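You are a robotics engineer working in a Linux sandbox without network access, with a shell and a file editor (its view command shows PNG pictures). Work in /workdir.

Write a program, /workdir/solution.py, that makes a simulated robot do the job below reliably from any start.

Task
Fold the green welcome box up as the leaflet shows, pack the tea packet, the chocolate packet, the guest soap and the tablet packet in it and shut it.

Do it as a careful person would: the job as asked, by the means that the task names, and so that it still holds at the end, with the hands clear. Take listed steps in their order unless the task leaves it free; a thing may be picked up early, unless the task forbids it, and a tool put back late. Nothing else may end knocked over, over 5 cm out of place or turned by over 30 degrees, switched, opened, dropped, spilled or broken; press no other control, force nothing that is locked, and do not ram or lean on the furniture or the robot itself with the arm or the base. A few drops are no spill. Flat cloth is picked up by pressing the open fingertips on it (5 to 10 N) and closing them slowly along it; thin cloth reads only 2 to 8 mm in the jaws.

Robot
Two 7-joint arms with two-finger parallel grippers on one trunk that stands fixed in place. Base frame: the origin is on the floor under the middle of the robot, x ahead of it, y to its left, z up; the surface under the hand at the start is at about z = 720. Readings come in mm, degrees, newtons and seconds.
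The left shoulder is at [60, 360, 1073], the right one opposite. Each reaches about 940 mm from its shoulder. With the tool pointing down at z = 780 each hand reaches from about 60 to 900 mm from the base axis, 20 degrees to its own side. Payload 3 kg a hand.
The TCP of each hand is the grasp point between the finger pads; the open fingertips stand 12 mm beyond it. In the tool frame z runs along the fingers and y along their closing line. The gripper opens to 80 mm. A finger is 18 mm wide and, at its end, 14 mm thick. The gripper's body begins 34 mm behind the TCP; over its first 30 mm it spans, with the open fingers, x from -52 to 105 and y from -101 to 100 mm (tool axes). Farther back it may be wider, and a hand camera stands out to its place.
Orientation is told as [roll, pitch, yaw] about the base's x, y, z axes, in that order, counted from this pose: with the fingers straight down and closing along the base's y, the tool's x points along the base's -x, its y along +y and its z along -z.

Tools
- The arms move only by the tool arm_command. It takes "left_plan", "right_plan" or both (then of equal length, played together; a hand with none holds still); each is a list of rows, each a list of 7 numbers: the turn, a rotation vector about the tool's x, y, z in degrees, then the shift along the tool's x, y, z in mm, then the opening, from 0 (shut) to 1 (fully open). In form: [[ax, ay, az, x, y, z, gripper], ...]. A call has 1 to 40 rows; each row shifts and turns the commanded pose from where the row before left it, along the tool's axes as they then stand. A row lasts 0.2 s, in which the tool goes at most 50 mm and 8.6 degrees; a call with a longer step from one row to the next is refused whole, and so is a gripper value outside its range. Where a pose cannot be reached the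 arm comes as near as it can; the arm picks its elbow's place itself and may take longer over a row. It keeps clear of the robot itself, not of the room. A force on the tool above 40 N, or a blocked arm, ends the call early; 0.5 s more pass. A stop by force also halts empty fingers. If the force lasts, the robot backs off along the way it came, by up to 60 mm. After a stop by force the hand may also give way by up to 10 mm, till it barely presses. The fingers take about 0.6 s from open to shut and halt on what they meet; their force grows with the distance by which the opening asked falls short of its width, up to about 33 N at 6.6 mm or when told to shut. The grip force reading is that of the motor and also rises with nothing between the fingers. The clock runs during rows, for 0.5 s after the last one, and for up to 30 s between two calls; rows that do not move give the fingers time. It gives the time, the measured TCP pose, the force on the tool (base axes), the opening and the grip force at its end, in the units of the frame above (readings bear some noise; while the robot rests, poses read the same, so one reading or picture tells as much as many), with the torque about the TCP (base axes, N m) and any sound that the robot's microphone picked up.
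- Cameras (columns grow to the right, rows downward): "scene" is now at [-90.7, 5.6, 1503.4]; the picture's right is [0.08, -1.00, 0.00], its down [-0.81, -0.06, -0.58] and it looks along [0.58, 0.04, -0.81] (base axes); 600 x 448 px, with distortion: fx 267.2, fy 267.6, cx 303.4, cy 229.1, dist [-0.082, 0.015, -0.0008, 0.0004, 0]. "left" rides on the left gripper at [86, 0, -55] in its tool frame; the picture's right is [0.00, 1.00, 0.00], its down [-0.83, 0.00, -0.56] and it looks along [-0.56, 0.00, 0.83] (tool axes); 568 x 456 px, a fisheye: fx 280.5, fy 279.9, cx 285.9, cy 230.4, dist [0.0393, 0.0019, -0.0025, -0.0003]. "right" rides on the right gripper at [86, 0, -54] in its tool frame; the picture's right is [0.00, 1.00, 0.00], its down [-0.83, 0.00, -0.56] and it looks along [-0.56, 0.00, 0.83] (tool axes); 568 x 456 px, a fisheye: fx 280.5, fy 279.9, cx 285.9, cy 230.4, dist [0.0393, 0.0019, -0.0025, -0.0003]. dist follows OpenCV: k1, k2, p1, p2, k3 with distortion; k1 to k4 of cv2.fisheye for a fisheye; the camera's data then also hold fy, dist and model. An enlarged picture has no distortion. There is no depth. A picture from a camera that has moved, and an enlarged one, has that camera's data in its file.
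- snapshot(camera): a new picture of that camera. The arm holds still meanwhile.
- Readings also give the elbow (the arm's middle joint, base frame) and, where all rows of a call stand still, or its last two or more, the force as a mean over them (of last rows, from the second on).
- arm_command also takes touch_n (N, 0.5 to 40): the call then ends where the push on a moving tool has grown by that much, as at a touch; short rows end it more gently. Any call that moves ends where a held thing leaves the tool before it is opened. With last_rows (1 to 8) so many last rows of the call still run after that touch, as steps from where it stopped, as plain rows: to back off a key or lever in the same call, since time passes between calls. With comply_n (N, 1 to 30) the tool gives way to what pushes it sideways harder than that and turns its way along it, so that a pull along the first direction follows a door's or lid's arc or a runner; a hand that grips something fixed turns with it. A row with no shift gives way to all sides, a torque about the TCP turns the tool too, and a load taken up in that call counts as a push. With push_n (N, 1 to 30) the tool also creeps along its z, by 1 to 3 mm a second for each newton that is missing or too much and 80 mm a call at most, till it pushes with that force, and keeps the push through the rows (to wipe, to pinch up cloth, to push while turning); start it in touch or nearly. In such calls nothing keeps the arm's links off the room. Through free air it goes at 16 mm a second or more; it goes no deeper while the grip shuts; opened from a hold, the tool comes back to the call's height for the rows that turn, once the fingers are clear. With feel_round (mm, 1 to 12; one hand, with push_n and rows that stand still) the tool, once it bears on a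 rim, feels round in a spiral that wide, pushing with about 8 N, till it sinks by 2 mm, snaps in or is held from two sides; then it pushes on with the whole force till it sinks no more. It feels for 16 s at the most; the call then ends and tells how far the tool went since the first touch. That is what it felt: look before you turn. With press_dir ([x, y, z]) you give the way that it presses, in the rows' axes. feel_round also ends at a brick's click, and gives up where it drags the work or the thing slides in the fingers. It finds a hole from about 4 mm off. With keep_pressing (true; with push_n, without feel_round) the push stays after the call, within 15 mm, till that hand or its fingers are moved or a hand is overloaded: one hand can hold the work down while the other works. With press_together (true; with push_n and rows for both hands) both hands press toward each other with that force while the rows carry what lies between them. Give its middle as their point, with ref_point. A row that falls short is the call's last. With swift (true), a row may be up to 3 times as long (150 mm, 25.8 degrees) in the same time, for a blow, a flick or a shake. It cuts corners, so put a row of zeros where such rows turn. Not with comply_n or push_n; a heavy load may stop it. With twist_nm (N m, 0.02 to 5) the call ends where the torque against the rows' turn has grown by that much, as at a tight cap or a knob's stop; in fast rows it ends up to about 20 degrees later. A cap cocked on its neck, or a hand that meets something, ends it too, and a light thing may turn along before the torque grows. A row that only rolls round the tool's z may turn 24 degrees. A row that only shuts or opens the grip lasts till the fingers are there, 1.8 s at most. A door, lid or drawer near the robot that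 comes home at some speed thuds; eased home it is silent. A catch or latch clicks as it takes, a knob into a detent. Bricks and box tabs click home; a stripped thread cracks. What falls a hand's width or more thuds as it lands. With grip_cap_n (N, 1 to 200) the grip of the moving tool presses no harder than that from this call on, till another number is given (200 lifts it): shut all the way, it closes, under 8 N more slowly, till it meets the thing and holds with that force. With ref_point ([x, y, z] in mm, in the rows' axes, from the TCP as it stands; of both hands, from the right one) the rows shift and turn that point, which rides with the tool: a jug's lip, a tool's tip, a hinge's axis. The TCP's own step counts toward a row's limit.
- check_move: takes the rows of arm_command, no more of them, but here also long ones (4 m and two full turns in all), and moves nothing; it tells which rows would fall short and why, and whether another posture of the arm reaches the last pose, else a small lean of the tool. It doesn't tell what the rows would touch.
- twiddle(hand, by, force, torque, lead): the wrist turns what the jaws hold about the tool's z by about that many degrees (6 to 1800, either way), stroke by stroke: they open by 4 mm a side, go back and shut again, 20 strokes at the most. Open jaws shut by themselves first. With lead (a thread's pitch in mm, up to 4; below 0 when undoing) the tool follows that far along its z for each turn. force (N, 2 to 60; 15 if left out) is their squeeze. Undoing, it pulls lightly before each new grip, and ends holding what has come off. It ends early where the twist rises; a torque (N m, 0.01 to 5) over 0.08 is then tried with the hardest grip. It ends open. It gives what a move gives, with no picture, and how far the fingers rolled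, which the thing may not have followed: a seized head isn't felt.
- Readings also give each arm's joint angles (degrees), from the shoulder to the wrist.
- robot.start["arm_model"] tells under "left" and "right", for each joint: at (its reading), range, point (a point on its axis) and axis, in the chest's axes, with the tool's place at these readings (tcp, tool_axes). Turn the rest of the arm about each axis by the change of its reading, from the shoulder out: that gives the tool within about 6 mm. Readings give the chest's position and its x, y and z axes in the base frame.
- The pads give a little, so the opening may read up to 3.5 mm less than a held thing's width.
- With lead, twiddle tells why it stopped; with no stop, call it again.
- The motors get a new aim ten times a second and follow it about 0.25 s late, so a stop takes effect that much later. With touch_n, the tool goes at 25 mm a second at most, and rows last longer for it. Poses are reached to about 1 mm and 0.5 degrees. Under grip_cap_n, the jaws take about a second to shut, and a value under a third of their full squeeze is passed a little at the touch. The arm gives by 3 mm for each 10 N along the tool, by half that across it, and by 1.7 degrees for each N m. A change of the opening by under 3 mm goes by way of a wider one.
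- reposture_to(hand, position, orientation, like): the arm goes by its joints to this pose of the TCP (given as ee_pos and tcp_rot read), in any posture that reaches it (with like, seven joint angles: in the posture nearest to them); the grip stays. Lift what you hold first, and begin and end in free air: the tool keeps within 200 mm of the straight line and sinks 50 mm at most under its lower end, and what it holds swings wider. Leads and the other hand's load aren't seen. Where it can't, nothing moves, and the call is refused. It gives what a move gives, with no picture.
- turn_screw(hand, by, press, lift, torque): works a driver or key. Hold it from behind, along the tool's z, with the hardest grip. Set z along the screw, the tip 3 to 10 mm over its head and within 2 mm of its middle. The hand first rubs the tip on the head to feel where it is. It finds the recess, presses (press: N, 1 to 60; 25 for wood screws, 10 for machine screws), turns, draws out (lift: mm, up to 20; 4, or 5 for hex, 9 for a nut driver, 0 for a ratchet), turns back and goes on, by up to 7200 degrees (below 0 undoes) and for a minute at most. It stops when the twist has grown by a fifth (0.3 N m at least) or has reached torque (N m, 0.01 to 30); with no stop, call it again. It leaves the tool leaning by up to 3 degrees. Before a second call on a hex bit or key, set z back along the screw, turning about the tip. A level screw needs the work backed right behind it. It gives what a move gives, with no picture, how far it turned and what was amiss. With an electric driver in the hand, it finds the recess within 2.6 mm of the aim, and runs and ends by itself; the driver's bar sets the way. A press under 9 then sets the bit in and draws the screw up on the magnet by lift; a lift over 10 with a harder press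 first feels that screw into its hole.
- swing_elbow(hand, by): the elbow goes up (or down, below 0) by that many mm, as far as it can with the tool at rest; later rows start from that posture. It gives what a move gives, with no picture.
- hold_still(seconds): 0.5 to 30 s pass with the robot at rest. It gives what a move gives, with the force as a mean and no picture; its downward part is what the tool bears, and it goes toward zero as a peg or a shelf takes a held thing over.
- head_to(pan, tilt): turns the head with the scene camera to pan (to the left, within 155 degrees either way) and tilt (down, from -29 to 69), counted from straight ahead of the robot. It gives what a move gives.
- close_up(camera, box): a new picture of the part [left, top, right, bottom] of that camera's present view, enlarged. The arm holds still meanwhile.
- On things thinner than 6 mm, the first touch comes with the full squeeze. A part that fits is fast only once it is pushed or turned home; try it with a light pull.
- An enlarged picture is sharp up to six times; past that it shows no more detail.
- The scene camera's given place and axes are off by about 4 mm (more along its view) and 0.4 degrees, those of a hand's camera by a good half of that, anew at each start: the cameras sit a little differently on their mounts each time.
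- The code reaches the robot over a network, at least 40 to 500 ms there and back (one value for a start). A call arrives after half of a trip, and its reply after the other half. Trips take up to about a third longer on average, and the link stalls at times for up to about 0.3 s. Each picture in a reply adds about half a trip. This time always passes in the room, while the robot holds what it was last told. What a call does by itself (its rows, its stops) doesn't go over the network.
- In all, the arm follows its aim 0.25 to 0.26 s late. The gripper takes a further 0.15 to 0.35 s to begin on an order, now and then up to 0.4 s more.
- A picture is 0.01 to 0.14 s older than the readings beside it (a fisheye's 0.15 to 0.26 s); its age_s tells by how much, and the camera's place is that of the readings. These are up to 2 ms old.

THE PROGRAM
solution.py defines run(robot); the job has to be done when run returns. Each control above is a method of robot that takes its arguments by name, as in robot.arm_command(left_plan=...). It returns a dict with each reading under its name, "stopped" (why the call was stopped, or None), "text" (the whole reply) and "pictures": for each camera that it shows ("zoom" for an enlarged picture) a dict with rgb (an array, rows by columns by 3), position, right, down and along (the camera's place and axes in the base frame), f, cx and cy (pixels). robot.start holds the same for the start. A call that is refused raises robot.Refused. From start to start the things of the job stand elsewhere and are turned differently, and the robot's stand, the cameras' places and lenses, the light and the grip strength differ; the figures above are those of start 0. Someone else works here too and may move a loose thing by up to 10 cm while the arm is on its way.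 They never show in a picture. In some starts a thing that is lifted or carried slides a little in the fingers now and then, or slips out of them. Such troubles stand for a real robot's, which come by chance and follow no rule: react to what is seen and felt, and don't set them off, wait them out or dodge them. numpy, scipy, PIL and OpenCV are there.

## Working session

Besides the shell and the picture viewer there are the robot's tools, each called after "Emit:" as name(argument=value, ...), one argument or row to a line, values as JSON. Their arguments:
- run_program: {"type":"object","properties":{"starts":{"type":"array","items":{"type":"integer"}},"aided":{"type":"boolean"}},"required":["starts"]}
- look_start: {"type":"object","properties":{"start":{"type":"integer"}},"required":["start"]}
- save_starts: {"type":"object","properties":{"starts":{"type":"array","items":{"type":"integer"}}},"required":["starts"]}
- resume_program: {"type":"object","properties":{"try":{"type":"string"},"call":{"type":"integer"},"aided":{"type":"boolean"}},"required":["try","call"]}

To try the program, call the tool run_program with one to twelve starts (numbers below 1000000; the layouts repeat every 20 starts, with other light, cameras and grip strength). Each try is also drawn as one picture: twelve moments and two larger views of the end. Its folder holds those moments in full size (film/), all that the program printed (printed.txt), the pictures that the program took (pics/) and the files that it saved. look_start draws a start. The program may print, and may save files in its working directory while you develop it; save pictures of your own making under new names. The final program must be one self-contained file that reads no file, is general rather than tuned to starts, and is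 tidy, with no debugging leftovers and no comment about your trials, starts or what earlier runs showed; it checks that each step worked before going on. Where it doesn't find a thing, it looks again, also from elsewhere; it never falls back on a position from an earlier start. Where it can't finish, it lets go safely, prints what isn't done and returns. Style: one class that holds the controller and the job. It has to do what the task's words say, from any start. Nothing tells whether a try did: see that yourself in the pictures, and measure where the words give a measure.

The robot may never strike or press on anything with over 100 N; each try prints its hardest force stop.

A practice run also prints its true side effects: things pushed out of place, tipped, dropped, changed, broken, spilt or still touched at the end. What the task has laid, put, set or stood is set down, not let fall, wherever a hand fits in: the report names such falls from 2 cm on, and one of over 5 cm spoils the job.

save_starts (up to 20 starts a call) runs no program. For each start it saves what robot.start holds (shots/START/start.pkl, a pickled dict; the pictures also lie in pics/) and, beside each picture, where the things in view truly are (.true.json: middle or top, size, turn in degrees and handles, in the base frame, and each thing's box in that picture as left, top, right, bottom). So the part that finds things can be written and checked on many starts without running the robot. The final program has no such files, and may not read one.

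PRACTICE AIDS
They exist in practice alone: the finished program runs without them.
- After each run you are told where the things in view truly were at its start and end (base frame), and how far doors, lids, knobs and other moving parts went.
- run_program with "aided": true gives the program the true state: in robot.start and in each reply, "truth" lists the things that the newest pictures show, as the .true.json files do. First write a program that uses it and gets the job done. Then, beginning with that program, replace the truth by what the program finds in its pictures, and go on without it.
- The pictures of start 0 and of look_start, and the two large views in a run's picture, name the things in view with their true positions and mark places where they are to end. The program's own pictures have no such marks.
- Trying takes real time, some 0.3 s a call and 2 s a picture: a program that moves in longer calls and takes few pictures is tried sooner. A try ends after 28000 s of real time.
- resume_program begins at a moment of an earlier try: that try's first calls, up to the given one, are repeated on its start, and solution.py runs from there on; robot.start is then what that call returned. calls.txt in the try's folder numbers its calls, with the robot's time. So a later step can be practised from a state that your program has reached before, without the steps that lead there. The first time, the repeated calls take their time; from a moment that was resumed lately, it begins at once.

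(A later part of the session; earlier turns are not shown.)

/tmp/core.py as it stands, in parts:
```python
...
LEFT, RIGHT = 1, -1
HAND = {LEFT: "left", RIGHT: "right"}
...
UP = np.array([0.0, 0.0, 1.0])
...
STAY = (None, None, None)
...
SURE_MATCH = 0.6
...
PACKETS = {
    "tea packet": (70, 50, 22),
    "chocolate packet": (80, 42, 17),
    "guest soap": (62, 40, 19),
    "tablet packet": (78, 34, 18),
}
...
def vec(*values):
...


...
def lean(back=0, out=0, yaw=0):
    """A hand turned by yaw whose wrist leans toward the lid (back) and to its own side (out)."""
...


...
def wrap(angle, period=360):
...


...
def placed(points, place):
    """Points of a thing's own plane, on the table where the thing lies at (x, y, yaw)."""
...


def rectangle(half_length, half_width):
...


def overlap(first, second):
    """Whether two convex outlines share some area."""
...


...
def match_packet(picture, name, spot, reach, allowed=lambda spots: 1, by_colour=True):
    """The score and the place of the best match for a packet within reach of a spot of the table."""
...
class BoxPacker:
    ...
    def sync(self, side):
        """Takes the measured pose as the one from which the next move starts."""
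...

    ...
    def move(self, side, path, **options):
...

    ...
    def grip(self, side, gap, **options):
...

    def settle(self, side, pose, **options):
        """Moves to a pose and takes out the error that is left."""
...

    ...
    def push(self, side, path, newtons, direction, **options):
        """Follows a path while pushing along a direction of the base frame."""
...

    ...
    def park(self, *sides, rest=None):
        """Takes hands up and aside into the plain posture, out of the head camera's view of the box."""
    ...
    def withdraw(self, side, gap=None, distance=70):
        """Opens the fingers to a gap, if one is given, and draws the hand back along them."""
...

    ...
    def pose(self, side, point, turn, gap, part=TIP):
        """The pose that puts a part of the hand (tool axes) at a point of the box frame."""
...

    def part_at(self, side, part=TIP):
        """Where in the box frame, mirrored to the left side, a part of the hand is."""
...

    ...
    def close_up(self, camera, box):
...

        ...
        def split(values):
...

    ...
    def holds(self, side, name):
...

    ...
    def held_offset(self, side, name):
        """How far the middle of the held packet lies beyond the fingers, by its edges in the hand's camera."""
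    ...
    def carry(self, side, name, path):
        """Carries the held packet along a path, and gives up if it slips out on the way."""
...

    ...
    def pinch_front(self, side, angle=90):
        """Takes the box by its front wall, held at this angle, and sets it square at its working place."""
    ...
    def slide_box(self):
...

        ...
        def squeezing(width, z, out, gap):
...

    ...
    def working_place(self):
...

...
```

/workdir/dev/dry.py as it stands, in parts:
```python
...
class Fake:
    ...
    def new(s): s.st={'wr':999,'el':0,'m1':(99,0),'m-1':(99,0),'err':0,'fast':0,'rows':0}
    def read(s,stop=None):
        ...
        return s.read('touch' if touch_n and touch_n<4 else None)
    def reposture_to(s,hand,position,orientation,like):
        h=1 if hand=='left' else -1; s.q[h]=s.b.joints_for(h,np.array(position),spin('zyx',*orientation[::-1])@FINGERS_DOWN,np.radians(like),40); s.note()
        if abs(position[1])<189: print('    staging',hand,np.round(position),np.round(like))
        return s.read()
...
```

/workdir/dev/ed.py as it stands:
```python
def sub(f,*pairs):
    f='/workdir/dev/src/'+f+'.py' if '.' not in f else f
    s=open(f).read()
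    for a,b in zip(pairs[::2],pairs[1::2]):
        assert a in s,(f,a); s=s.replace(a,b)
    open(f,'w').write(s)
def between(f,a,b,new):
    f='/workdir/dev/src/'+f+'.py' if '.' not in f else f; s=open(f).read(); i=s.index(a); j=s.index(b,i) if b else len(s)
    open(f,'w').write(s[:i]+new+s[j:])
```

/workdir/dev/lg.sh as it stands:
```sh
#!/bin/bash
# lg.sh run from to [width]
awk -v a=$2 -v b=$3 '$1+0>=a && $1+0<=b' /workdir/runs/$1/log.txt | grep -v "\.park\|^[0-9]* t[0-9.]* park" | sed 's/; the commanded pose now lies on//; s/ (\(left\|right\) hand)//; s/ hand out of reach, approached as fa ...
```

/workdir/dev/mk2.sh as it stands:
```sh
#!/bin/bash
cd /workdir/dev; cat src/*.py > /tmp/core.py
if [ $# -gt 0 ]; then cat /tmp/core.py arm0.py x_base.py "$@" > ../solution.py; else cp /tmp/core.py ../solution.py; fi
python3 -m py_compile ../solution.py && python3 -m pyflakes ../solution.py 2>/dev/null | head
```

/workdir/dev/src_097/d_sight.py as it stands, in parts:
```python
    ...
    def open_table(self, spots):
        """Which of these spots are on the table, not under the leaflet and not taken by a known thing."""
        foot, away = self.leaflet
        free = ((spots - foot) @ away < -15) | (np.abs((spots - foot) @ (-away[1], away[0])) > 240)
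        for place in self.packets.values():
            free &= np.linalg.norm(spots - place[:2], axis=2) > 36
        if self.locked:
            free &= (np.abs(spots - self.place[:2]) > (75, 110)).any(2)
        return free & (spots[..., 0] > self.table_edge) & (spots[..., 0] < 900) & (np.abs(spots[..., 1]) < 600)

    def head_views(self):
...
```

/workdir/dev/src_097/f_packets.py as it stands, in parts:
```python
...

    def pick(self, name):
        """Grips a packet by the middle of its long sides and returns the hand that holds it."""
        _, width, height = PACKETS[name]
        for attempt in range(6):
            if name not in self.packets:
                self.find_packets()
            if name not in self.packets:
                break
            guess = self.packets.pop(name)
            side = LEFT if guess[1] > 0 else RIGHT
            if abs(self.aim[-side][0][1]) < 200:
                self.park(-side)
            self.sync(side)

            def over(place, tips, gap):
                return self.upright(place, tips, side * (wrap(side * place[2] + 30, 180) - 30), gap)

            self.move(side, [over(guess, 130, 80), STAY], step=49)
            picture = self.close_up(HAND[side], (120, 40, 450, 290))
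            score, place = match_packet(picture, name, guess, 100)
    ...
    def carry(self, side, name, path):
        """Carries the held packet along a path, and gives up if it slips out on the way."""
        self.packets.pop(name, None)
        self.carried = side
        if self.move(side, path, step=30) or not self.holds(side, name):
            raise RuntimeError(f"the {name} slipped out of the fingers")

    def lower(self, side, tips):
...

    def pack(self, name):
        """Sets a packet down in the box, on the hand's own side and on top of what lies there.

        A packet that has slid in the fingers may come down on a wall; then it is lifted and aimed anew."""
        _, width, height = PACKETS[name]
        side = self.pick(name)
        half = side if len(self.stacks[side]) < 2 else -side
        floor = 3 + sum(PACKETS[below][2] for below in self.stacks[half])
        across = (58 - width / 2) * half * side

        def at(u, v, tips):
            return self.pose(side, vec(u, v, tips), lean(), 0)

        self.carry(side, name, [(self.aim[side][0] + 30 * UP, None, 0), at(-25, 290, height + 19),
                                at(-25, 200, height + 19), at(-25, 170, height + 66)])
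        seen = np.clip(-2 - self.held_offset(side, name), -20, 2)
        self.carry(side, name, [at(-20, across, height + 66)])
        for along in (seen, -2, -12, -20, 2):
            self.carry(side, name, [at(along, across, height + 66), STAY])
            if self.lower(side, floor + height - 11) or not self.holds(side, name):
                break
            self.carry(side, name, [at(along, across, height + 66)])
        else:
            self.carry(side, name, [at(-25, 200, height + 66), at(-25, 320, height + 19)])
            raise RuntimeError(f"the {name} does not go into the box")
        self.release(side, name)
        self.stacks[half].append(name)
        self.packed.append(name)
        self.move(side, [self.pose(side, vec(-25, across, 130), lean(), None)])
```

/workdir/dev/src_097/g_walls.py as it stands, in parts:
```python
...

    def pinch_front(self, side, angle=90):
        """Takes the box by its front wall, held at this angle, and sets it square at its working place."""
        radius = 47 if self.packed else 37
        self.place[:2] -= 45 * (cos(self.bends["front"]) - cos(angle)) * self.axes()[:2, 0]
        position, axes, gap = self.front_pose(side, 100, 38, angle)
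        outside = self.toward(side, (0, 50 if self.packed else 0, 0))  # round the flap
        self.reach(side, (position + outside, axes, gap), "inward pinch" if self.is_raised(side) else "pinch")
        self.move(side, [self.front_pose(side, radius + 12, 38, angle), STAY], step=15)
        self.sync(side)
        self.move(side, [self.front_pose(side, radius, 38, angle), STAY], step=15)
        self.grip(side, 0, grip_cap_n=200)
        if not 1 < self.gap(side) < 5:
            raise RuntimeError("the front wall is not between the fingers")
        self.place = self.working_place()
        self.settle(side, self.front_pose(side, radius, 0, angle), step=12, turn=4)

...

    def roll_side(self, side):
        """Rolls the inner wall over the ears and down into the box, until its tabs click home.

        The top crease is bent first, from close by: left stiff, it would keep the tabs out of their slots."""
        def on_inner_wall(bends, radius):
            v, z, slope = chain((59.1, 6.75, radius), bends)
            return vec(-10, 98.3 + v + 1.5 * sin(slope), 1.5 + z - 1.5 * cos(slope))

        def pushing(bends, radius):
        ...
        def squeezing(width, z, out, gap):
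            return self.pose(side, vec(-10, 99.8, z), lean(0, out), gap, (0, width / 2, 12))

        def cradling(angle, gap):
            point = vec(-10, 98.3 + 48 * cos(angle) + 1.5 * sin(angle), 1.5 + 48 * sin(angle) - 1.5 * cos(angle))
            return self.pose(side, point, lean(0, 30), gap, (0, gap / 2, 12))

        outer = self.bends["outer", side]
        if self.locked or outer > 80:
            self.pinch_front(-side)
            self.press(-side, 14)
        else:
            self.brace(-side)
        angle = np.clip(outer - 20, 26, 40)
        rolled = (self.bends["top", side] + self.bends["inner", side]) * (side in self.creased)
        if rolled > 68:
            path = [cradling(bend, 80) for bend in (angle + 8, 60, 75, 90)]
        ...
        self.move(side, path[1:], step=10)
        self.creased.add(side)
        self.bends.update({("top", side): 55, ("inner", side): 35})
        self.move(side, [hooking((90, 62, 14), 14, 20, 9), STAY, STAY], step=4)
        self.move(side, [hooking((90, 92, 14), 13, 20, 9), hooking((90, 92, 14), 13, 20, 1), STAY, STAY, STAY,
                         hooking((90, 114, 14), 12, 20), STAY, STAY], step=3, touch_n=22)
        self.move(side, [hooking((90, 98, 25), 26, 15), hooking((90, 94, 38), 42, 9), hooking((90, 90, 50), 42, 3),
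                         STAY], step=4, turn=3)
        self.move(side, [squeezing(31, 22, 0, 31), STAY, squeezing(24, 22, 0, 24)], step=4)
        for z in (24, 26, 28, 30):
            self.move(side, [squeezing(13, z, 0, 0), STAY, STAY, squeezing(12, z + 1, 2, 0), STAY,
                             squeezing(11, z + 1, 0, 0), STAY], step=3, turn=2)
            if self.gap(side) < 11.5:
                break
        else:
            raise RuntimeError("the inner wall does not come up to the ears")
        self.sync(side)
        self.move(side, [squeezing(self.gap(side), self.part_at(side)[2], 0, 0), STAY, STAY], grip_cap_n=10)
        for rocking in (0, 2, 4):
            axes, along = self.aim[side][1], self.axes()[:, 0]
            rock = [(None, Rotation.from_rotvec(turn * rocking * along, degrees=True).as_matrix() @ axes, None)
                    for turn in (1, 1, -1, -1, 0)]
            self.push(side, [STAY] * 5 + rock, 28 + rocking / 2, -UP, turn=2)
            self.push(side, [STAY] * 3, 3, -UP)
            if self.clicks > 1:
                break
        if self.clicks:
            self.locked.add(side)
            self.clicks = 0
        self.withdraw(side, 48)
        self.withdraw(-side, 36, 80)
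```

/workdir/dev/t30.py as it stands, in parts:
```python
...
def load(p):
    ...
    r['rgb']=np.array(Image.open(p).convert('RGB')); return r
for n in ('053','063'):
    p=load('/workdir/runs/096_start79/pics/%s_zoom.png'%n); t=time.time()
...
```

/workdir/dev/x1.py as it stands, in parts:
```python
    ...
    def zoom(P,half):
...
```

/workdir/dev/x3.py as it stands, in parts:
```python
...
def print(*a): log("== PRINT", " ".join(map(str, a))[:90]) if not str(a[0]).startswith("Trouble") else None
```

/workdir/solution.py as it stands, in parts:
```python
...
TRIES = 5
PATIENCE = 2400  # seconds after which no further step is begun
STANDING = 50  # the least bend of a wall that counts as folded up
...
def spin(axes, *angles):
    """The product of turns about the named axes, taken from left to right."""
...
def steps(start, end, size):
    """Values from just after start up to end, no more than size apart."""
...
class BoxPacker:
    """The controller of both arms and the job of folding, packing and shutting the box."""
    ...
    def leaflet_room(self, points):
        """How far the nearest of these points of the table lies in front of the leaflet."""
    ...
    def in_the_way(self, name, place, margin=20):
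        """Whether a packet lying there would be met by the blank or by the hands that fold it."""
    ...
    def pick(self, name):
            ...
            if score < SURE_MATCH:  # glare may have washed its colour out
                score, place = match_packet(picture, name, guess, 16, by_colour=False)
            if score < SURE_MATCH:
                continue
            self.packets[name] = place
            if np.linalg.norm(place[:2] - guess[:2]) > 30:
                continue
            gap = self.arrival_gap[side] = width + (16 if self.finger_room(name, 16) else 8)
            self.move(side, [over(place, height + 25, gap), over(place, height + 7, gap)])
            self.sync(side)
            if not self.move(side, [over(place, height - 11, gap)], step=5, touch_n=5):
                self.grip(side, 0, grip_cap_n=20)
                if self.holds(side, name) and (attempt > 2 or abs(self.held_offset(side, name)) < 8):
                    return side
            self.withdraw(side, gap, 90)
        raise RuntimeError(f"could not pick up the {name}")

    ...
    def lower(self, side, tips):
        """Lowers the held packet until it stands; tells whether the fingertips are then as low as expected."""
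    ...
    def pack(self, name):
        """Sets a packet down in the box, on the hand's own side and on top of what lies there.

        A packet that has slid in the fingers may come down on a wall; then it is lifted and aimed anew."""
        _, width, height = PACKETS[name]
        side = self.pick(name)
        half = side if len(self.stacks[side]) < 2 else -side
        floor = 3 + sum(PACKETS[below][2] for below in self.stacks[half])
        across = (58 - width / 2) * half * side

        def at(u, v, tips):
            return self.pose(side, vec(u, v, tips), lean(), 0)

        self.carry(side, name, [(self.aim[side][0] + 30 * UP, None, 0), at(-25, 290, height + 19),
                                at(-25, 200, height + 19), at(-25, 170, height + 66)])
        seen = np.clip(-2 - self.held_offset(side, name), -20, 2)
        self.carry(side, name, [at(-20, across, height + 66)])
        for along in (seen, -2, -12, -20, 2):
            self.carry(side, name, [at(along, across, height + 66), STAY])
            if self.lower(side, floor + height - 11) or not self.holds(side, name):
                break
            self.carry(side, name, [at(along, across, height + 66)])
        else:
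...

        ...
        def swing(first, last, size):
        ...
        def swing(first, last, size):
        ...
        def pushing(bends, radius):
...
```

View /workdir/runs/097_start99/film.png

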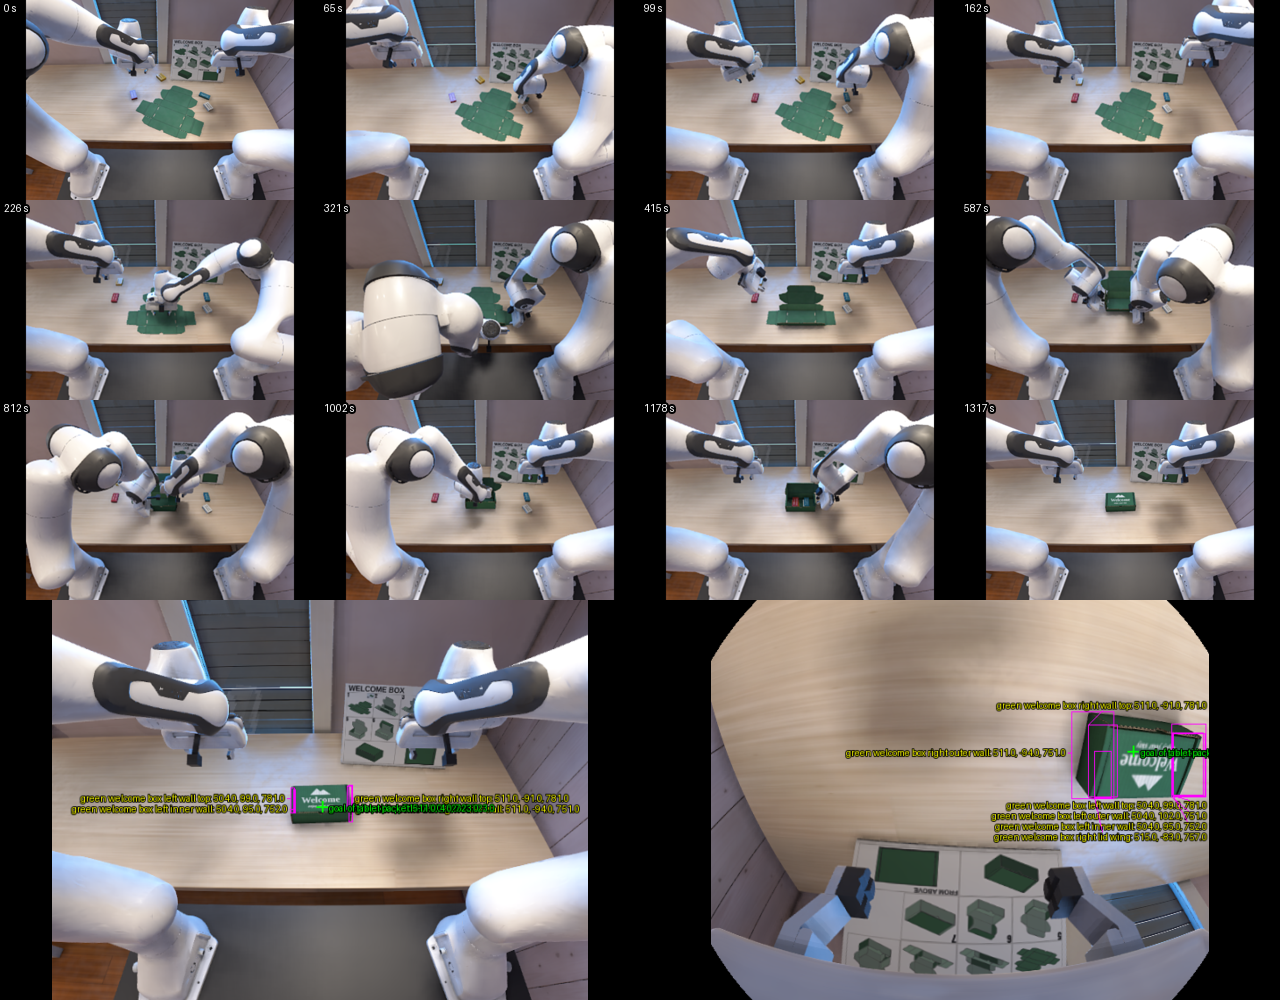

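```bash
cd /workdir/dev; python3 - <<'E'
from ed import *
sub('g_walls','''    def pinch_front(self, side, angle=90):
        """Takes the box by its front wall, held at this angle, and sets it square at its working place."""
''','''    def pinch_front(self, side, angle=90, y=0):
        """Takes the box by its front wall, held at this angle, and sets it square at its working place or beside it."""
''','''        self.place = self.working_place()
        self.settle(side, self.front_pose''','''        self.place = self.working_place() + (0, y, 0)
        self.settle(side, self.front_pose''',
'''        if self.locked or outer > 80:''','''        if self.locked or side in self.creased and outer > 80:''',
'''        self.move(side, [squeezing(31, 22, 0, 31), STAY, squeezing(24, 22, 0, 24)], step=4)
''','''        self.move(side, [squeezing(31, 22, 0, 31), STAY, squeezing(24, 22, 0, 24), STAY, squeezing(18, 23, 0, 18),
                         STAY], step=4)
''')
between('g_walls','''        for rocking in (0, 2, 4):''','''        self.withdraw(side, 48)''','''        self.press_home(side)
''')
sub('g_walls','''    def roll_side(self, side):''','''    def press_home(self, side):
        """Presses the doubled wall down, and rocks it if need be, until both of its tabs have clicked."""
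        try:
            for rocking in (0, 2, 4):
                axes, along = self.aim[side][1], self.axes()[:, 0]
                rock = [(None, Rotation.from_rotvec(turn * rocking * along, degrees=True).as_matrix() @ axes, None)
                        for turn in (1, 1, -1, -1, 0)]
                self.push(side, [STAY] * 5 + rock, 28 + rocking / 2, -UP, turn=2)
                self.push(side, [STAY] * 3, 3, -UP)
                if self.clicks > 1:
                    break
        finally:
            if self.clicks:
                self.locked.add(side)
                self.clicks = 0

    def roll_side(self, side):''')
sub('f_packets','''    def pick(self, name):''','''    def make_way(self, side, place):
        """Slides the folded box aside if the hand would meet it in picking up a packet at this place."""
        hand = placed(rectangle(112, 108), place)
        for shift in range(0, 161, 20):
            if not overlap(hand, placed(rectangle(60, 100), self.place - (0, side * shift, 0))):
                break
        if shift:
            self.park(LEFT, RIGHT)
            self.pinch_front(-side, y=np.clip(self.place[1] - side * shift, -160, 160))
            self.withdraw(-side, 38, 80)
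            self.park(-side)

    def pick(self, name):''','''            if abs(self.aim[-side][0][1]) < 200:
''','''            if self.locked:
                self.make_way(side, guess)
            if abs(self.aim[-side][0][1]) < 200:
''','''        if self.move(side, path, step=30) or not self.holds(side, name):
''','''        if self.move(side, path, step=30) or not self.holds(side, name):
            self.carried = side if self.holds(side, name) else None
''')
between('f_packets','''    def pack(self, name):''','''        for along in (seen,''','''    def floor(self, half):
        """The height of what lies in the left or the right half of the box."""
        return 3 + sum(PACKETS[below][2] for below in self.stacks[half])

    def look_into_box(self, side, name):
        """The (u, v, yaw) of a packet that has slipped into the box and the height on which it lies, or None."""
        self.sync(side)
        self.move(side, [self.pose(side, vec(-25, 120, 190), lean(), 80), self.pose(side, vec(-15, 0, 190), lean(), 80),
                         STAY])
        picture = self.close_up(HAND[side], (120, 40, 450, 290))

        def inside(spots):
            return (np.abs(placed(spots - self.place[:2], vec(0, 0, -self.place[2]))) < (36, 76)).all(2)

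        score, place, floor = max(((*match_packet(dict(picture, position=picture["position"] - floor * UP), name,
                                                  self.place, 80, inside), floor)
                                   for floor in {3, self.floor(LEFT), self.floor(RIGHT)}), key=lambda match: match[0])
        if score < SURE_MATCH:
            self.move(side, [self.pose(side, vec(-25, 120, 190), lean(), 80)])
            self.park(side)
            return None
        u, v = placed(place[:2] - self.place[:2], vec(0, 0, -self.place[2]))
        return u, v, wrap(place[2] - self.place[2], 180), floor

    def pick_in_box(self, side, name, u, v, yaw, floor):
        """Grips a packet that lies in the box, with the palm clear of the lid and of the rim; tells whether it could."""
        _, width, height = PACKETS[name]
        yaw, gap = np.clip(yaw, -12, 12), width + 12
        self.arrival_gap[side] = gap

        def over(tips):
            return self.pose(side, vec(min(u, -4 - 1.8 * abs(yaw)), v * side, tips), lean(0, 0, yaw * side), gap)

        self.move(side, [over(190), over(80), STAY])
        self.sync(side)
        self.move(side, [over(max(floor + height - 11, 16))], step=4, touch_n=4)
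        if self.part_at(side)[2] < floor + height + 10:
            self.grip(side, 0, grip_cap_n=20)
            if self.holds(side, name):
                return True
        self.withdraw(side, gap, 110)
        return False

    def pack(self, name):
        """Sets a packet down in the box, on the hand's own side and on top of what lies there.

        One that has fallen in is taken up again. One that has slid in the fingers may come down on a wall;
        then it is lifted and aimed anew."""
        def at(u, v, tips):
            return self.pose(side, vec(u, v, tips), lean(), 0)

        _, width, height = PACKETS[name]
        side = LEFT if len(self.stacks[LEFT]) < 2 else RIGHT
        fallen = None if name in self.packets else self.look_into_box(side, name)
        if not fallen:
            side = self.pick(name)
            self.carry(side, name, [(self.aim[side][0] + 30 * UP, None, 0), at(-25, 290, height + 19),
                                    at(-25, 200, height + 19), at(-25, 170, height + 66)])
        elif self.pick_in_box(side, name, *fallen):
            self.carry(side, name, [at(*self.part_at(side)[:2], height + 66), STAY])
        else:
            print(f"The {name} fell into the box and is left as it lies.")
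            self.stacks[LEFT if fallen[1] > 0 else RIGHT].append(name)
            self.packed.append(name)
            return
        half = side if len(self.stacks[side]) < 2 else -side
        floor, across = self.floor(half), (58 - width / 2) * half * side
        seen = np.clip(-2 - self.held_offset(side, name), -20, 2)
        self.carry(side, name, [at(-20, across, height + 66)])
''')
E
./mk2.sh 2>/dev/null; sed -n 30,45p dry.py; cat > t31.py <<'E'
exec(open('t30.py').read().split("for n in")[0])
import re
for st,calls in ((80,(377,394,411,428)),(98,(377,394,427,444))):
  z=sorted(glob.glob('/workdir/runs/097_start%d/pics/*zoom.png'%st))
  log=open('/workdir/runs/097_start%d/log.txt'%st).read()
  ks=[int(m) for m in re.findall(r'^(\d+) .*close_up',log,re.M)]
  for c,name,fl in zip(calls,PACKETS,(3,25,3,22)):
    p=load(z[ks.index(c)]); pl=vec(507,0,0)
    ins=lambda s:(np.abs(s-pl[:2])<(36,76)).all(2)
    print(st,name,[ (n[:3],round(float(match_packet(dict(p,position=p['position']-fl*UP),n,pl,80,ins)[0]),2)) for n in PACKETS])
E
timeout 100 python3 t31.py; ./lg.sh 097_start99 30 46 130
```

```text
    def reposture_to(s,hand,position,orientation,like):
        h=1 if hand=='left' else -1; s.q[h]=s.b.joints_for(h,np.array(position),spin('zyx',*orientation[::-1])@FINGERS_DOWN,np.radians(like),40); s.note()
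        if abs(position[1])<189: print('    staging',hand,np.round(position),np.round(like))
        return s.read()
    def hold_still(s,seconds): return s.read()
if __name__=='__main__':
    f=Fake(); b=f.b=BoxPacker(f); b.place=vec(400,0,0); b.table_edge=260; b.leaflet=vec(760,-80),vec(1,0); b.cleared=True
    b.holds=lambda *a:True; b.held_offset=lambda *a:0
    def pick(name):
        side=1 if name[0] in 'tc' and name[1]!='a' else -1; b.move(side,[b.upright((560,350*side),130,0,80),b.upright((560,350*side),10,0,80)]); return side
    b.pick=pick
    while b.steps_left():
        name,action,exp=b.steps_left()[0]; f.new(); action(); el=round(b.joint_pose(-1,f.q[-1])[3][1]); b.park(1,-1); print(name,el,f.st)
        b.bends.update(exp)
        b.clicks=0
        if name.startswith('roll'): b.locked.add(1 if 'left' in name else -1)
80 tea packet [('tea', 0.71), ('cho', 0.0), ('gue', 0.0), ('tab', 0.01)]
80 chocolate packet [('tea', 0.0), ('cho', 0.79), ('gue', 0.0), ('tab', 0.01)]
80 guest soap [('tea', 0.26), ('cho', 0.86), ('gue', 0.66), ('tab', 0.27)]
80 tablet packet [('tea', 0.0), ('cho', 0.79), ('gue', 0.0), ('tab', 0.76)]
98 tea packet [('tea', 0.74), ('cho', 0.0), ('gue', 0.04), ('tab', 0.01)]
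98 chocolate packet [('tea', 0.0), ('cho', 0.87), ('gue', 0.0), ('tab', 0.03)]
98 guest soap [('tea', 0.37), ('cho', 0.98), ('gue', 0.75), ('tab', 0.24)]
98 tablet packet [('tea', 0.0), ('cho', 0.87), ('gue', 0.0), ('tab', 0.8)]
30 pick l[59.2 299.3 129.6] F[0 0 0] g80.2 B(388,-46,-24)
31 close_up left make_room.pick
32 pick l[60.9 306.6 23.7] F[-1 -1 0] g57.9 B(388,-46,-24)
33 pick l[59 306.7 6.8] F[0 -1 0] g57.9 B(388,-46,-24)
34 pick l[58.9 306.6 6.5] F[0 0 0] g41.4 B(388,-46,-24)
35 close_up left make_room.held_offset
36 carry l[8.4 422.9 36.4] F[-1 0 0] g41.4 B(388,-46,-24)
37 lower l[7.5 421.2 6.3] F[-1 0 0] g41.4 STOP 9: F touch B(388,-46,-24)
38 withdraw l[7.5 421.2 6.3] F[0 -1 1] g48.8 B(388,-46,-24)
39 withdraw l[7.8 421.9 74.9] F[0 1 0] g48.8 B(388,-46,-24)
40 pick l[308.2 196.1 133.3] F[0 0 0] g80.0 B(388,-46,-24)
41 close_up left make_room.pick
42 pick l[311.9 199.4 75 ] F[0 -1 -1] g66.2 STOP 4: F passed its limit at 40 N (the readings B(388,-46,-24)
43 withdraw l[311.9 199.4 75.3] F[0 -1 0] g66.2 B(388,-46,-24)
44 withdraw l[311.5 201.1 144.7] F[0 0 -1] g66.2 B(388,-46,-24)
46 reposture l[470.1 290.1 1010.1] F[0 0 0] g66.2 J[12 -18 -2 148 -1 50 10] B(388,-46,-24)
```

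```bash
cd /workdir/dev; ./lg.sh 097_start99 51 64 130; grep -h "packets" ../runs/097_start99/log.txt | head -4; python3 - <<'E'
s=open('dry.py').read()
s=s.replace("b.holds=lambda *a:True;","b.lower=lambda *a:True; b.packets={n:vec(560,350,0) for n in PACKETS}; b.holds=lambda *a:True;")
s=s.replace("        b.clicks=0\n","""        b.clicks=0
        if name=='pack the chocolate packet':
            for sd in (1,-1):
                f.new(); b.make_way(sd,vec(484,128*sd+b.place[1],0)); print('way',b.place,f.st)
                f.new(); b.sync(sd); b.move(sd,[b.pose(sd,vec(-25,120,190),lean(),80),b.pose(sd,vec(-15,0,190),lean(),80)]); b.part_at=lambda *a:vec(-5,20,16); print(b.pick_in_box(sd,'guest soap',-10,-30,5,3),f.st); del b.part_at; b.park(1,-1); b.slide_box(); b.park(1,-1)
""")
open('dry2.py','w').write(s)
E
timeout 100 python3 dry2.py 2>&1 | tail -22 | cut -c1-200
```

```text
51 close_up scene look_at_box.look_at_box
52 pick l[309.6 201.3 128.3] F[1 -1 0] g77.7 B(388,-46,-24)
53 close_up left make_room.pick
54 pick l[309.6 200.5 27.8] F[0 0 0] g66.3 B(388,-46,-24)
55 pick l[311.7 199 11.2] F[0 0 -1] g66.3 B(388,-46,-24)
56 pick l[311.8 199.1 11.3] F[0 0 0] g48.7 B(388,-46,-24)
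57 close_up left make_room.held_offset
58 carry l[161.7 488.9 43.1] F[0 -1 -1] g48.7 B(388,-46,-24)
59 lower l[162 488.7 11.5] F[0 1 0] g48.7 STOP 10: F touch B(388,-46,-24)
60 withdraw l[161.2 488.2 11.5] F[0 1 0] g56.9 B(388,-46,-24)
61 withdraw l[161.2 488.2 81.4] F[0 0 0] g56.9 B(388,-46,-24)
63 reposture l[429.5 350.3 1129.6] F[0 0 0] g56.9 J[3 -34 -1 143 -1 71 2] B(388,-46,-24)
64 reposture r[429.9 -350.3 1130.6] F[0 0 0] g50.6 J[3 -34 -2 143 -1 71 2] B(388,-46,-24)
==   packets tea [749.   5.  36.] cho [565. 204.  20.] tab [ 561. -307.   60.] gue [ 464. -315.   24.]
==   packets tea [730. 328.   0.] cho [566. 332.   0.] tab [ 572. -334.    0.] gue [ 464. -315.   28.]
fold the front wall -299 {'wr': 261, 'el': -368, 'm1': (0, 1), 'm-1': (13, 4), 'err': 59, 'fast': 31, 'rows': 84}
fold the back wall -299 {'wr': 352, 'el': -368, 'm1': (19, 4), 'm-1': (13, 4), 'err': 0, 'fast': 12, 'rows': 146}
make room -368 {'wr': 508, 'el': -368, 'm1': (12, 4), 'm-1': (26, 4), 'err': 0, 'fast': 17, 'rows': 39}
fold the left ears -297 {'wr': 383, 'el': -368, 'm1': (22, 4), 'm-1': (26, 4), 'err': 0, 'fast': 11, 'rows': 108}
fold the right ears -233 {'wr': 383, 'el': -409, 'm1': (26, 4), 'm-1': (22, 4), 'err': 0, 'fast': 11, 'rows': 108}
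raise the left wall -248 {'wr': 397, 'el': -439, 'm1': (26, 4), 'm-1': (7, 4), 'err': 0, 'fast': 27, 'rows': 134}
raise the right wall -331 {'wr': 397, 'el': -390, 'm1': (7, 4), 'm-1': (26, 4), 'err': 0, 'fast': 27, 'rows': 134}
roll in the right wall -276 {'wr': 260, 'el': -438, 'm1': (9, 4), 'm-1': (25, 4), 'err': 0, 'fast': 21, 'rows': 230}
roll in the left wall -261 {'wr': 261, 'el': -421, 'm1': (25, 4), 'm-1': (21, 4), 'err': 0, 'fast': 14, 'rows': 173}
pack the tea packet -368 {'wr': 346, 'el': -368, 'm1': (25, 4), 'm-1': (26, 4), 'err': 0, 'fast': 6, 'rows': 39}
pack the chocolate packet -368 {'wr': 352, 'el': -368, 'm1': (25, 4), 'm-1': (26, 4), 'err': 0, 'fast': 6, 'rows': 39}
way [505. -80.   0.] {'wr': 525, 'el': -419, 'm1': (26, 4), 'm-1': (20, 4), 'err': 0, 'fast': 13, 'rows': 35}
True {'wr': 202, 'el': -368, 'm1': (27, 4), 'm-1': (26, 4), 'err': 0, 'fast': 7, 'rows': 34}
way [505.  80.   0.] {'wr': 525, 'el': -368, 'm1': (20, 4), 'm-1': (26, 4), 'err': 0, 'fast': 13, 'rows': 35}
True {'wr': 229, 'el': -361, 'm1': (26, 4), 'm-1': (27, 4), 'err': 0, 'fast': 7, 'rows': 34}
pack the guest soap -252 {'wr': 352, 'el': -396, 'm1': (26, 4), 'm-1': (25, 4), 'err': 0, 'fast': 6, 'rows': 39}
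pack the tablet packet -253 {'wr': 355, 'el': -396, 'm1': (26, 4), 'm-1': (25, 4), 'err': 0, 'fast': 6, 'rows': 39}
fold the flap -269 {'wr': 433, 'el': -420, 'm1': (23, 4), 'm-1': (21, 4), 'err': 0, 'fast': 12, 'rows': 75}
fold the left wing -269 {'wr': 406, 'el': -420, 'm1': (26, 4), 'm-1': (21, 4), 'err': 0, 'fast': 12, 'rows': 74}
fold the right wing -323 {'wr': 277, 'el': -368, 'm1': (9, 4), 'm-1': (26, 4), 'err': 0, 'fast': 10, 'rows': 91}
lower the lid -281 {'wr': 541, 'el': -372, 'm1': (23, 4), 'm-1': (23, 4), 'err': 0, 'fast': 8, 'rows': 54}
shut the lid -339 {'wr': 300, 'el': -424, 'm1': (15, 4), 'm-1': (26, 4), 'err': 0, 'fast': 20, 'rows': 87}
```

```bash
cd /workdir/dev; python3 - <<'E'
from ed import *
sub('f_packets','''        _, width, height = PACKETS[name]
        for attempt in range(6):
''','''        _, width, height = PACKETS[name]
        nudge = 0
        for attempt in range(6):
''','''            self.move(side, [over(place, height + 25, gap), over(place, height + 7, gap)])
            self.sync(side)
            if not self.move(side, [over(place, height - 11, gap)], step=5, touch_n=5):
                self.grip(side, 0, grip_cap_n=20)
                if self.holds(side, name) and (attempt > 2 or abs(self.held_offset(side, name)) < 8):
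                    return side
            self.withdraw(side, gap, 90)
''','''            place = vec(*placed((nudge, 0), place), place[2])
            gently = {"touch_n": 5} if self.leaflet_room(place[None, :2]) < 100 else {}
            if self.move(side, [over(place, height + 25, gap), over(place, height + 7, gap)], **gently):
                nudge = -nudge if nudge > 0 else 8 - nudge  # the palm may pass the leaflet further along the packet
            else:
                self.sync(side)
                if not self.move(side, [over(place, height - 11, gap)], step=5, touch_n=5):
                    self.grip(side, 0, grip_cap_n=20)
                    if self.holds(side, name) and (attempt > 2 or abs(self.held_offset(side, name)) < 8 + abs(nudge)):
                        return side
            self.withdraw(side, gap, 90)
''','''            if self.lower(side, floor + height - 11) or not self.holds(side, name):
''','''            if self.lower(side, floor + height - 11):
''')
sub('a_head','PATIENCE = 2400','PATIENCE = 2000')
E
./mk2.sh 2>/dev/null; cp -r src src_098; cat > t32.py <<'E'
exec(open('dry.py').read().split("if __name__")[0])
import solution as S
f=Fake(); b=f.b=BoxPacker(f); b.place=vec(400,0,0); b.table_edge=260; b.leaflet=vec(760,-80),vec(1,0)
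b.holds=lambda *a:True; b.held_offset=lambda *a:0; b.close_up=lambda *a:{'position':vec(0,0,0)}
g=BoxPacker.pick.__globals__
for p in (vec(560,350,20),vec(720,250,20)):
    g['match_packet']=lambda *a,**k:(0.9,p); b.packets={'tea packet':p}; f.new()
    b.move=lambda *a,**k:print(k) 
    print(b.pick('tea packet'))
g['match_packet']=lambda pic,n,s,r,al:(0.9*al(np.zeros((3,3,2))+(400,10)).all(),vec(400,10,4)); print(b.look_into_box(1,'tea packet'))
E
python3 t32.py 2>&1 | tail -16; awk 'length>120' ../solution.py | wc -l; grep -n "#" ../solution.py | grep -v "# ----" | cut -c1-140 | tail -22
```

```text
Traceback (most recent call last):
  File "/workdir/dev/t32.py", line 3, in <module>
    f=Fake(); b=f.b=BoxPacker(f); b.place=vec(400,0,0); b.table_edge=260; b.leaflet=vec(760,-80),vec(1,0)
  File "<string>", line 5, in __init__
TypeError: 'module' object is not subscriptable
8
56:# The way of a fingertip round the ears: (u, v, z) and the hand's lean (back, out, yaw).
66:# The way of a fingertip behind a wing: the wing's bend, the distance from its crease, the hand's turn.
70:# name: (length, width, height), in the order of packing.
78:# The colour of each packet as a range of (hue, saturation, value); the soap has none.
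85:# The panels of the blank: parent, hinge (u for the middle ones, v for those at the sides) and
86:# outline (the left half for the middle ones).
103:# What is not green on a panel: height over it, outline and how much green is left there.
107:# The hull of the flat blank, and the point about which it turns in the least room.
113:# Where a fingertip can push the flat blank: a point of its edge and the edge's inward normals.
340:        self.staging = dict(REST)  # where each arm took its posture
342:        self.carried = None  # the side whose hand holds a packet
343:        self.place = None  # the box's (x, y, yaw)
345:        self.packets = {}  # the (x, y, yaw) of each packet on the table
346:        self.creased = set()  # the sides whose inner wall has been bent over
347:        self.locked = set()  # the sides whose inner wall is home
352:        self.leaflet = None  # a point of its foot and the direction away from the robot
355:        self.other_green = None  # a head picture and what is green in it besides the box
442:        direction = wanted + (wanted @ fingers) * fingers  # the arm gives twice as much along the fingers
803:                wrenches.append((x, y, arm[0] * y - arm[1] * x, 0.06))  # the last term rules out squeezing
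948:            if score < SURE_MATCH:  # glare may have washed its colour out
959:                nudge = -nudge if nudge > 0 else 8 - nudge  # the palm may pass the leaflet further along the packet
1238:        outside = self.toward(side, (0, 50 if self.packed else 0, 0))  # round the flap
```

```bash
cd /workdir/dev; sed -i '/^import solution as S/d' t32.py; python3 t32.py 2>&1 | tail -16; awk 'length>120 {print FNR": "$0}' ../solution.py
```

```text
{'step': 49}
{}
{'step': 5, 'touch_n': 5}
{'grip_cap_n': 20}
1
{'step': 49}
{'touch_n': 5}
{'step': 5, 'touch_n': 5}
{'grip_cap_n': 20}
1
{}
(np.float64(0.0), np.float64(10.0), np.float64(4.0), 3)
1002:             crowding = [name for name, place in self.packets.items() if self.in_the_way(name, place) and moved[name] < 2]
1036:         """Grips a packet that lies in the box, with the palm clear of the lid and of the rim; tells whether it could."""
1199:             edge = vec(56.5 + u + clearance + np.interp(angle, (35, 60), (error, 0)), np.interp(angle, (45, 80), (30, 50)), z)
1280:             edge = vec(np.interp(angle, (46, 62), (38, -15)), 98.3 + v + clearance + np.interp(angle, (35, 60), (error, 0)), z)
1297:         self.move(side, swing(first, first + 10, 1) + swing(first + 10, first + 30, 2) + swing(first + 30, 84, 4), step=15)
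1378:             path = [pushing((bend, max(top, min(rolled + top / 2, 58)), inner), radius) for bend, top, inner, radius in (
1459:             return self.pose(side, point, spin("z", turn) @ lean(0, 62, 90), 40, (9, -20 - 14 * (angle > 90 + turn), 12))
1491:         both(*[(angle, np.interp(angle, (0, 2, 8, 30), (93, 91, 89.5, 88)), 84) for angle in steps(first, 70, 4)], step=8)
```

```bash
cd /workdir/dev; python3 - <<'E'
from ed import *
sub('f_packets','''            crowding = [name for name, place in self.packets.items() if self.in_the_way(name, place) and moved[name] < 2]
''','''            crowding = [name for name, place in self.packets.items()
                        if self.in_the_way(name, place) and moved[name] < 2]
''','with the palm clear of the lid and of the rim; tells whether it could','with the palm clear of lid and rim; tells whether it could')
sub('g_walls','''(error, 0)), np.interp(angle, (45, 80), (30, 50)), z)''','''(error, 0)),
                       np.interp(angle, (45, 80), (30, 50)), z)''',
'''(38, -15)), 98.3 + v + clearance''','''(38, -15)),
                       98.3 + v + clearance''',
'''swing(first + 30, 84, 4), step=15)''','''swing(first + 30, 84, 4),
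                  step=15)''',
'''            path = [pushing((bend, max(top, min(rolled + top / 2, 58)), inner), radius) for bend, top, inner, radius in (
                (angle, 0, 0, 43), (angle + 9, 1, 1, 43), (50, 4, 4, 43), (65, 8, 8, 43), (80, 10, 10, 43),
                (92, 12, 12, 43), (92, 30, 15, 43), (92, 45, 18, 47))]
''','''            stages = ((angle, 0, 0, 43), (angle + 9, 1, 1, 43), (50, 4, 4, 43), (65, 8, 8, 43), (80, 10, 10, 43),
                      (92, 12, 12, 43), (92, 30, 15, 43), (92, 45, 18, 47))
            path = [pushing((bend, max(top, min(rolled + top / 2, 58)), inner), radius)
                    for bend, top, inner, radius in stages]
''')
sub('h_lid','''            return self.pose(side, point, spin("z", turn) @ lean(0, 62, 90), 40, (9, -20 - 14 * (angle > 90 + turn), 12))
''','''            part = 9, -20 - 14 * (angle > 90 + turn), 12
            return self.pose(side, point, spin("z", turn) @ lean(0, 62, 90), 40, part)
''','''for angle in steps(first, 70, 4)], step=8)''','''for angle in steps(first, 70, 4)],
             step=8)''')
E
./mk2.sh 2>/dev/null; timeout 100 python3 dry2.py 2>&1 | tail -3 | cut -c1-150; grep -c "open(\|truth\|log(" ../solution.py; grep -n "open(\|truth\|[^.]log(" ../solution.py; cp ../solution.py final_098.py; rm -r src_098; cp -r src src_098
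```

```text
fold the right wing -323 {'wr': 277, 'el': -368, 'm1': (9, 4), 'm-1': (26, 4), 'err': 0, 'fast': 10, 'rows': 91}
lower the lid -281 {'wr': 541, 'el': -372, 'm1': (23, 4), 'm-1': (23, 4), 'err': 0, 'fast': 8, 'rows': 54}
shut the lid -339 {'wr': 300, 'el': -424, 'm1': (15, 4), 'm-1': (26, 4), 'err': 0, 'fast': 20, 'rows': 87}
2
```

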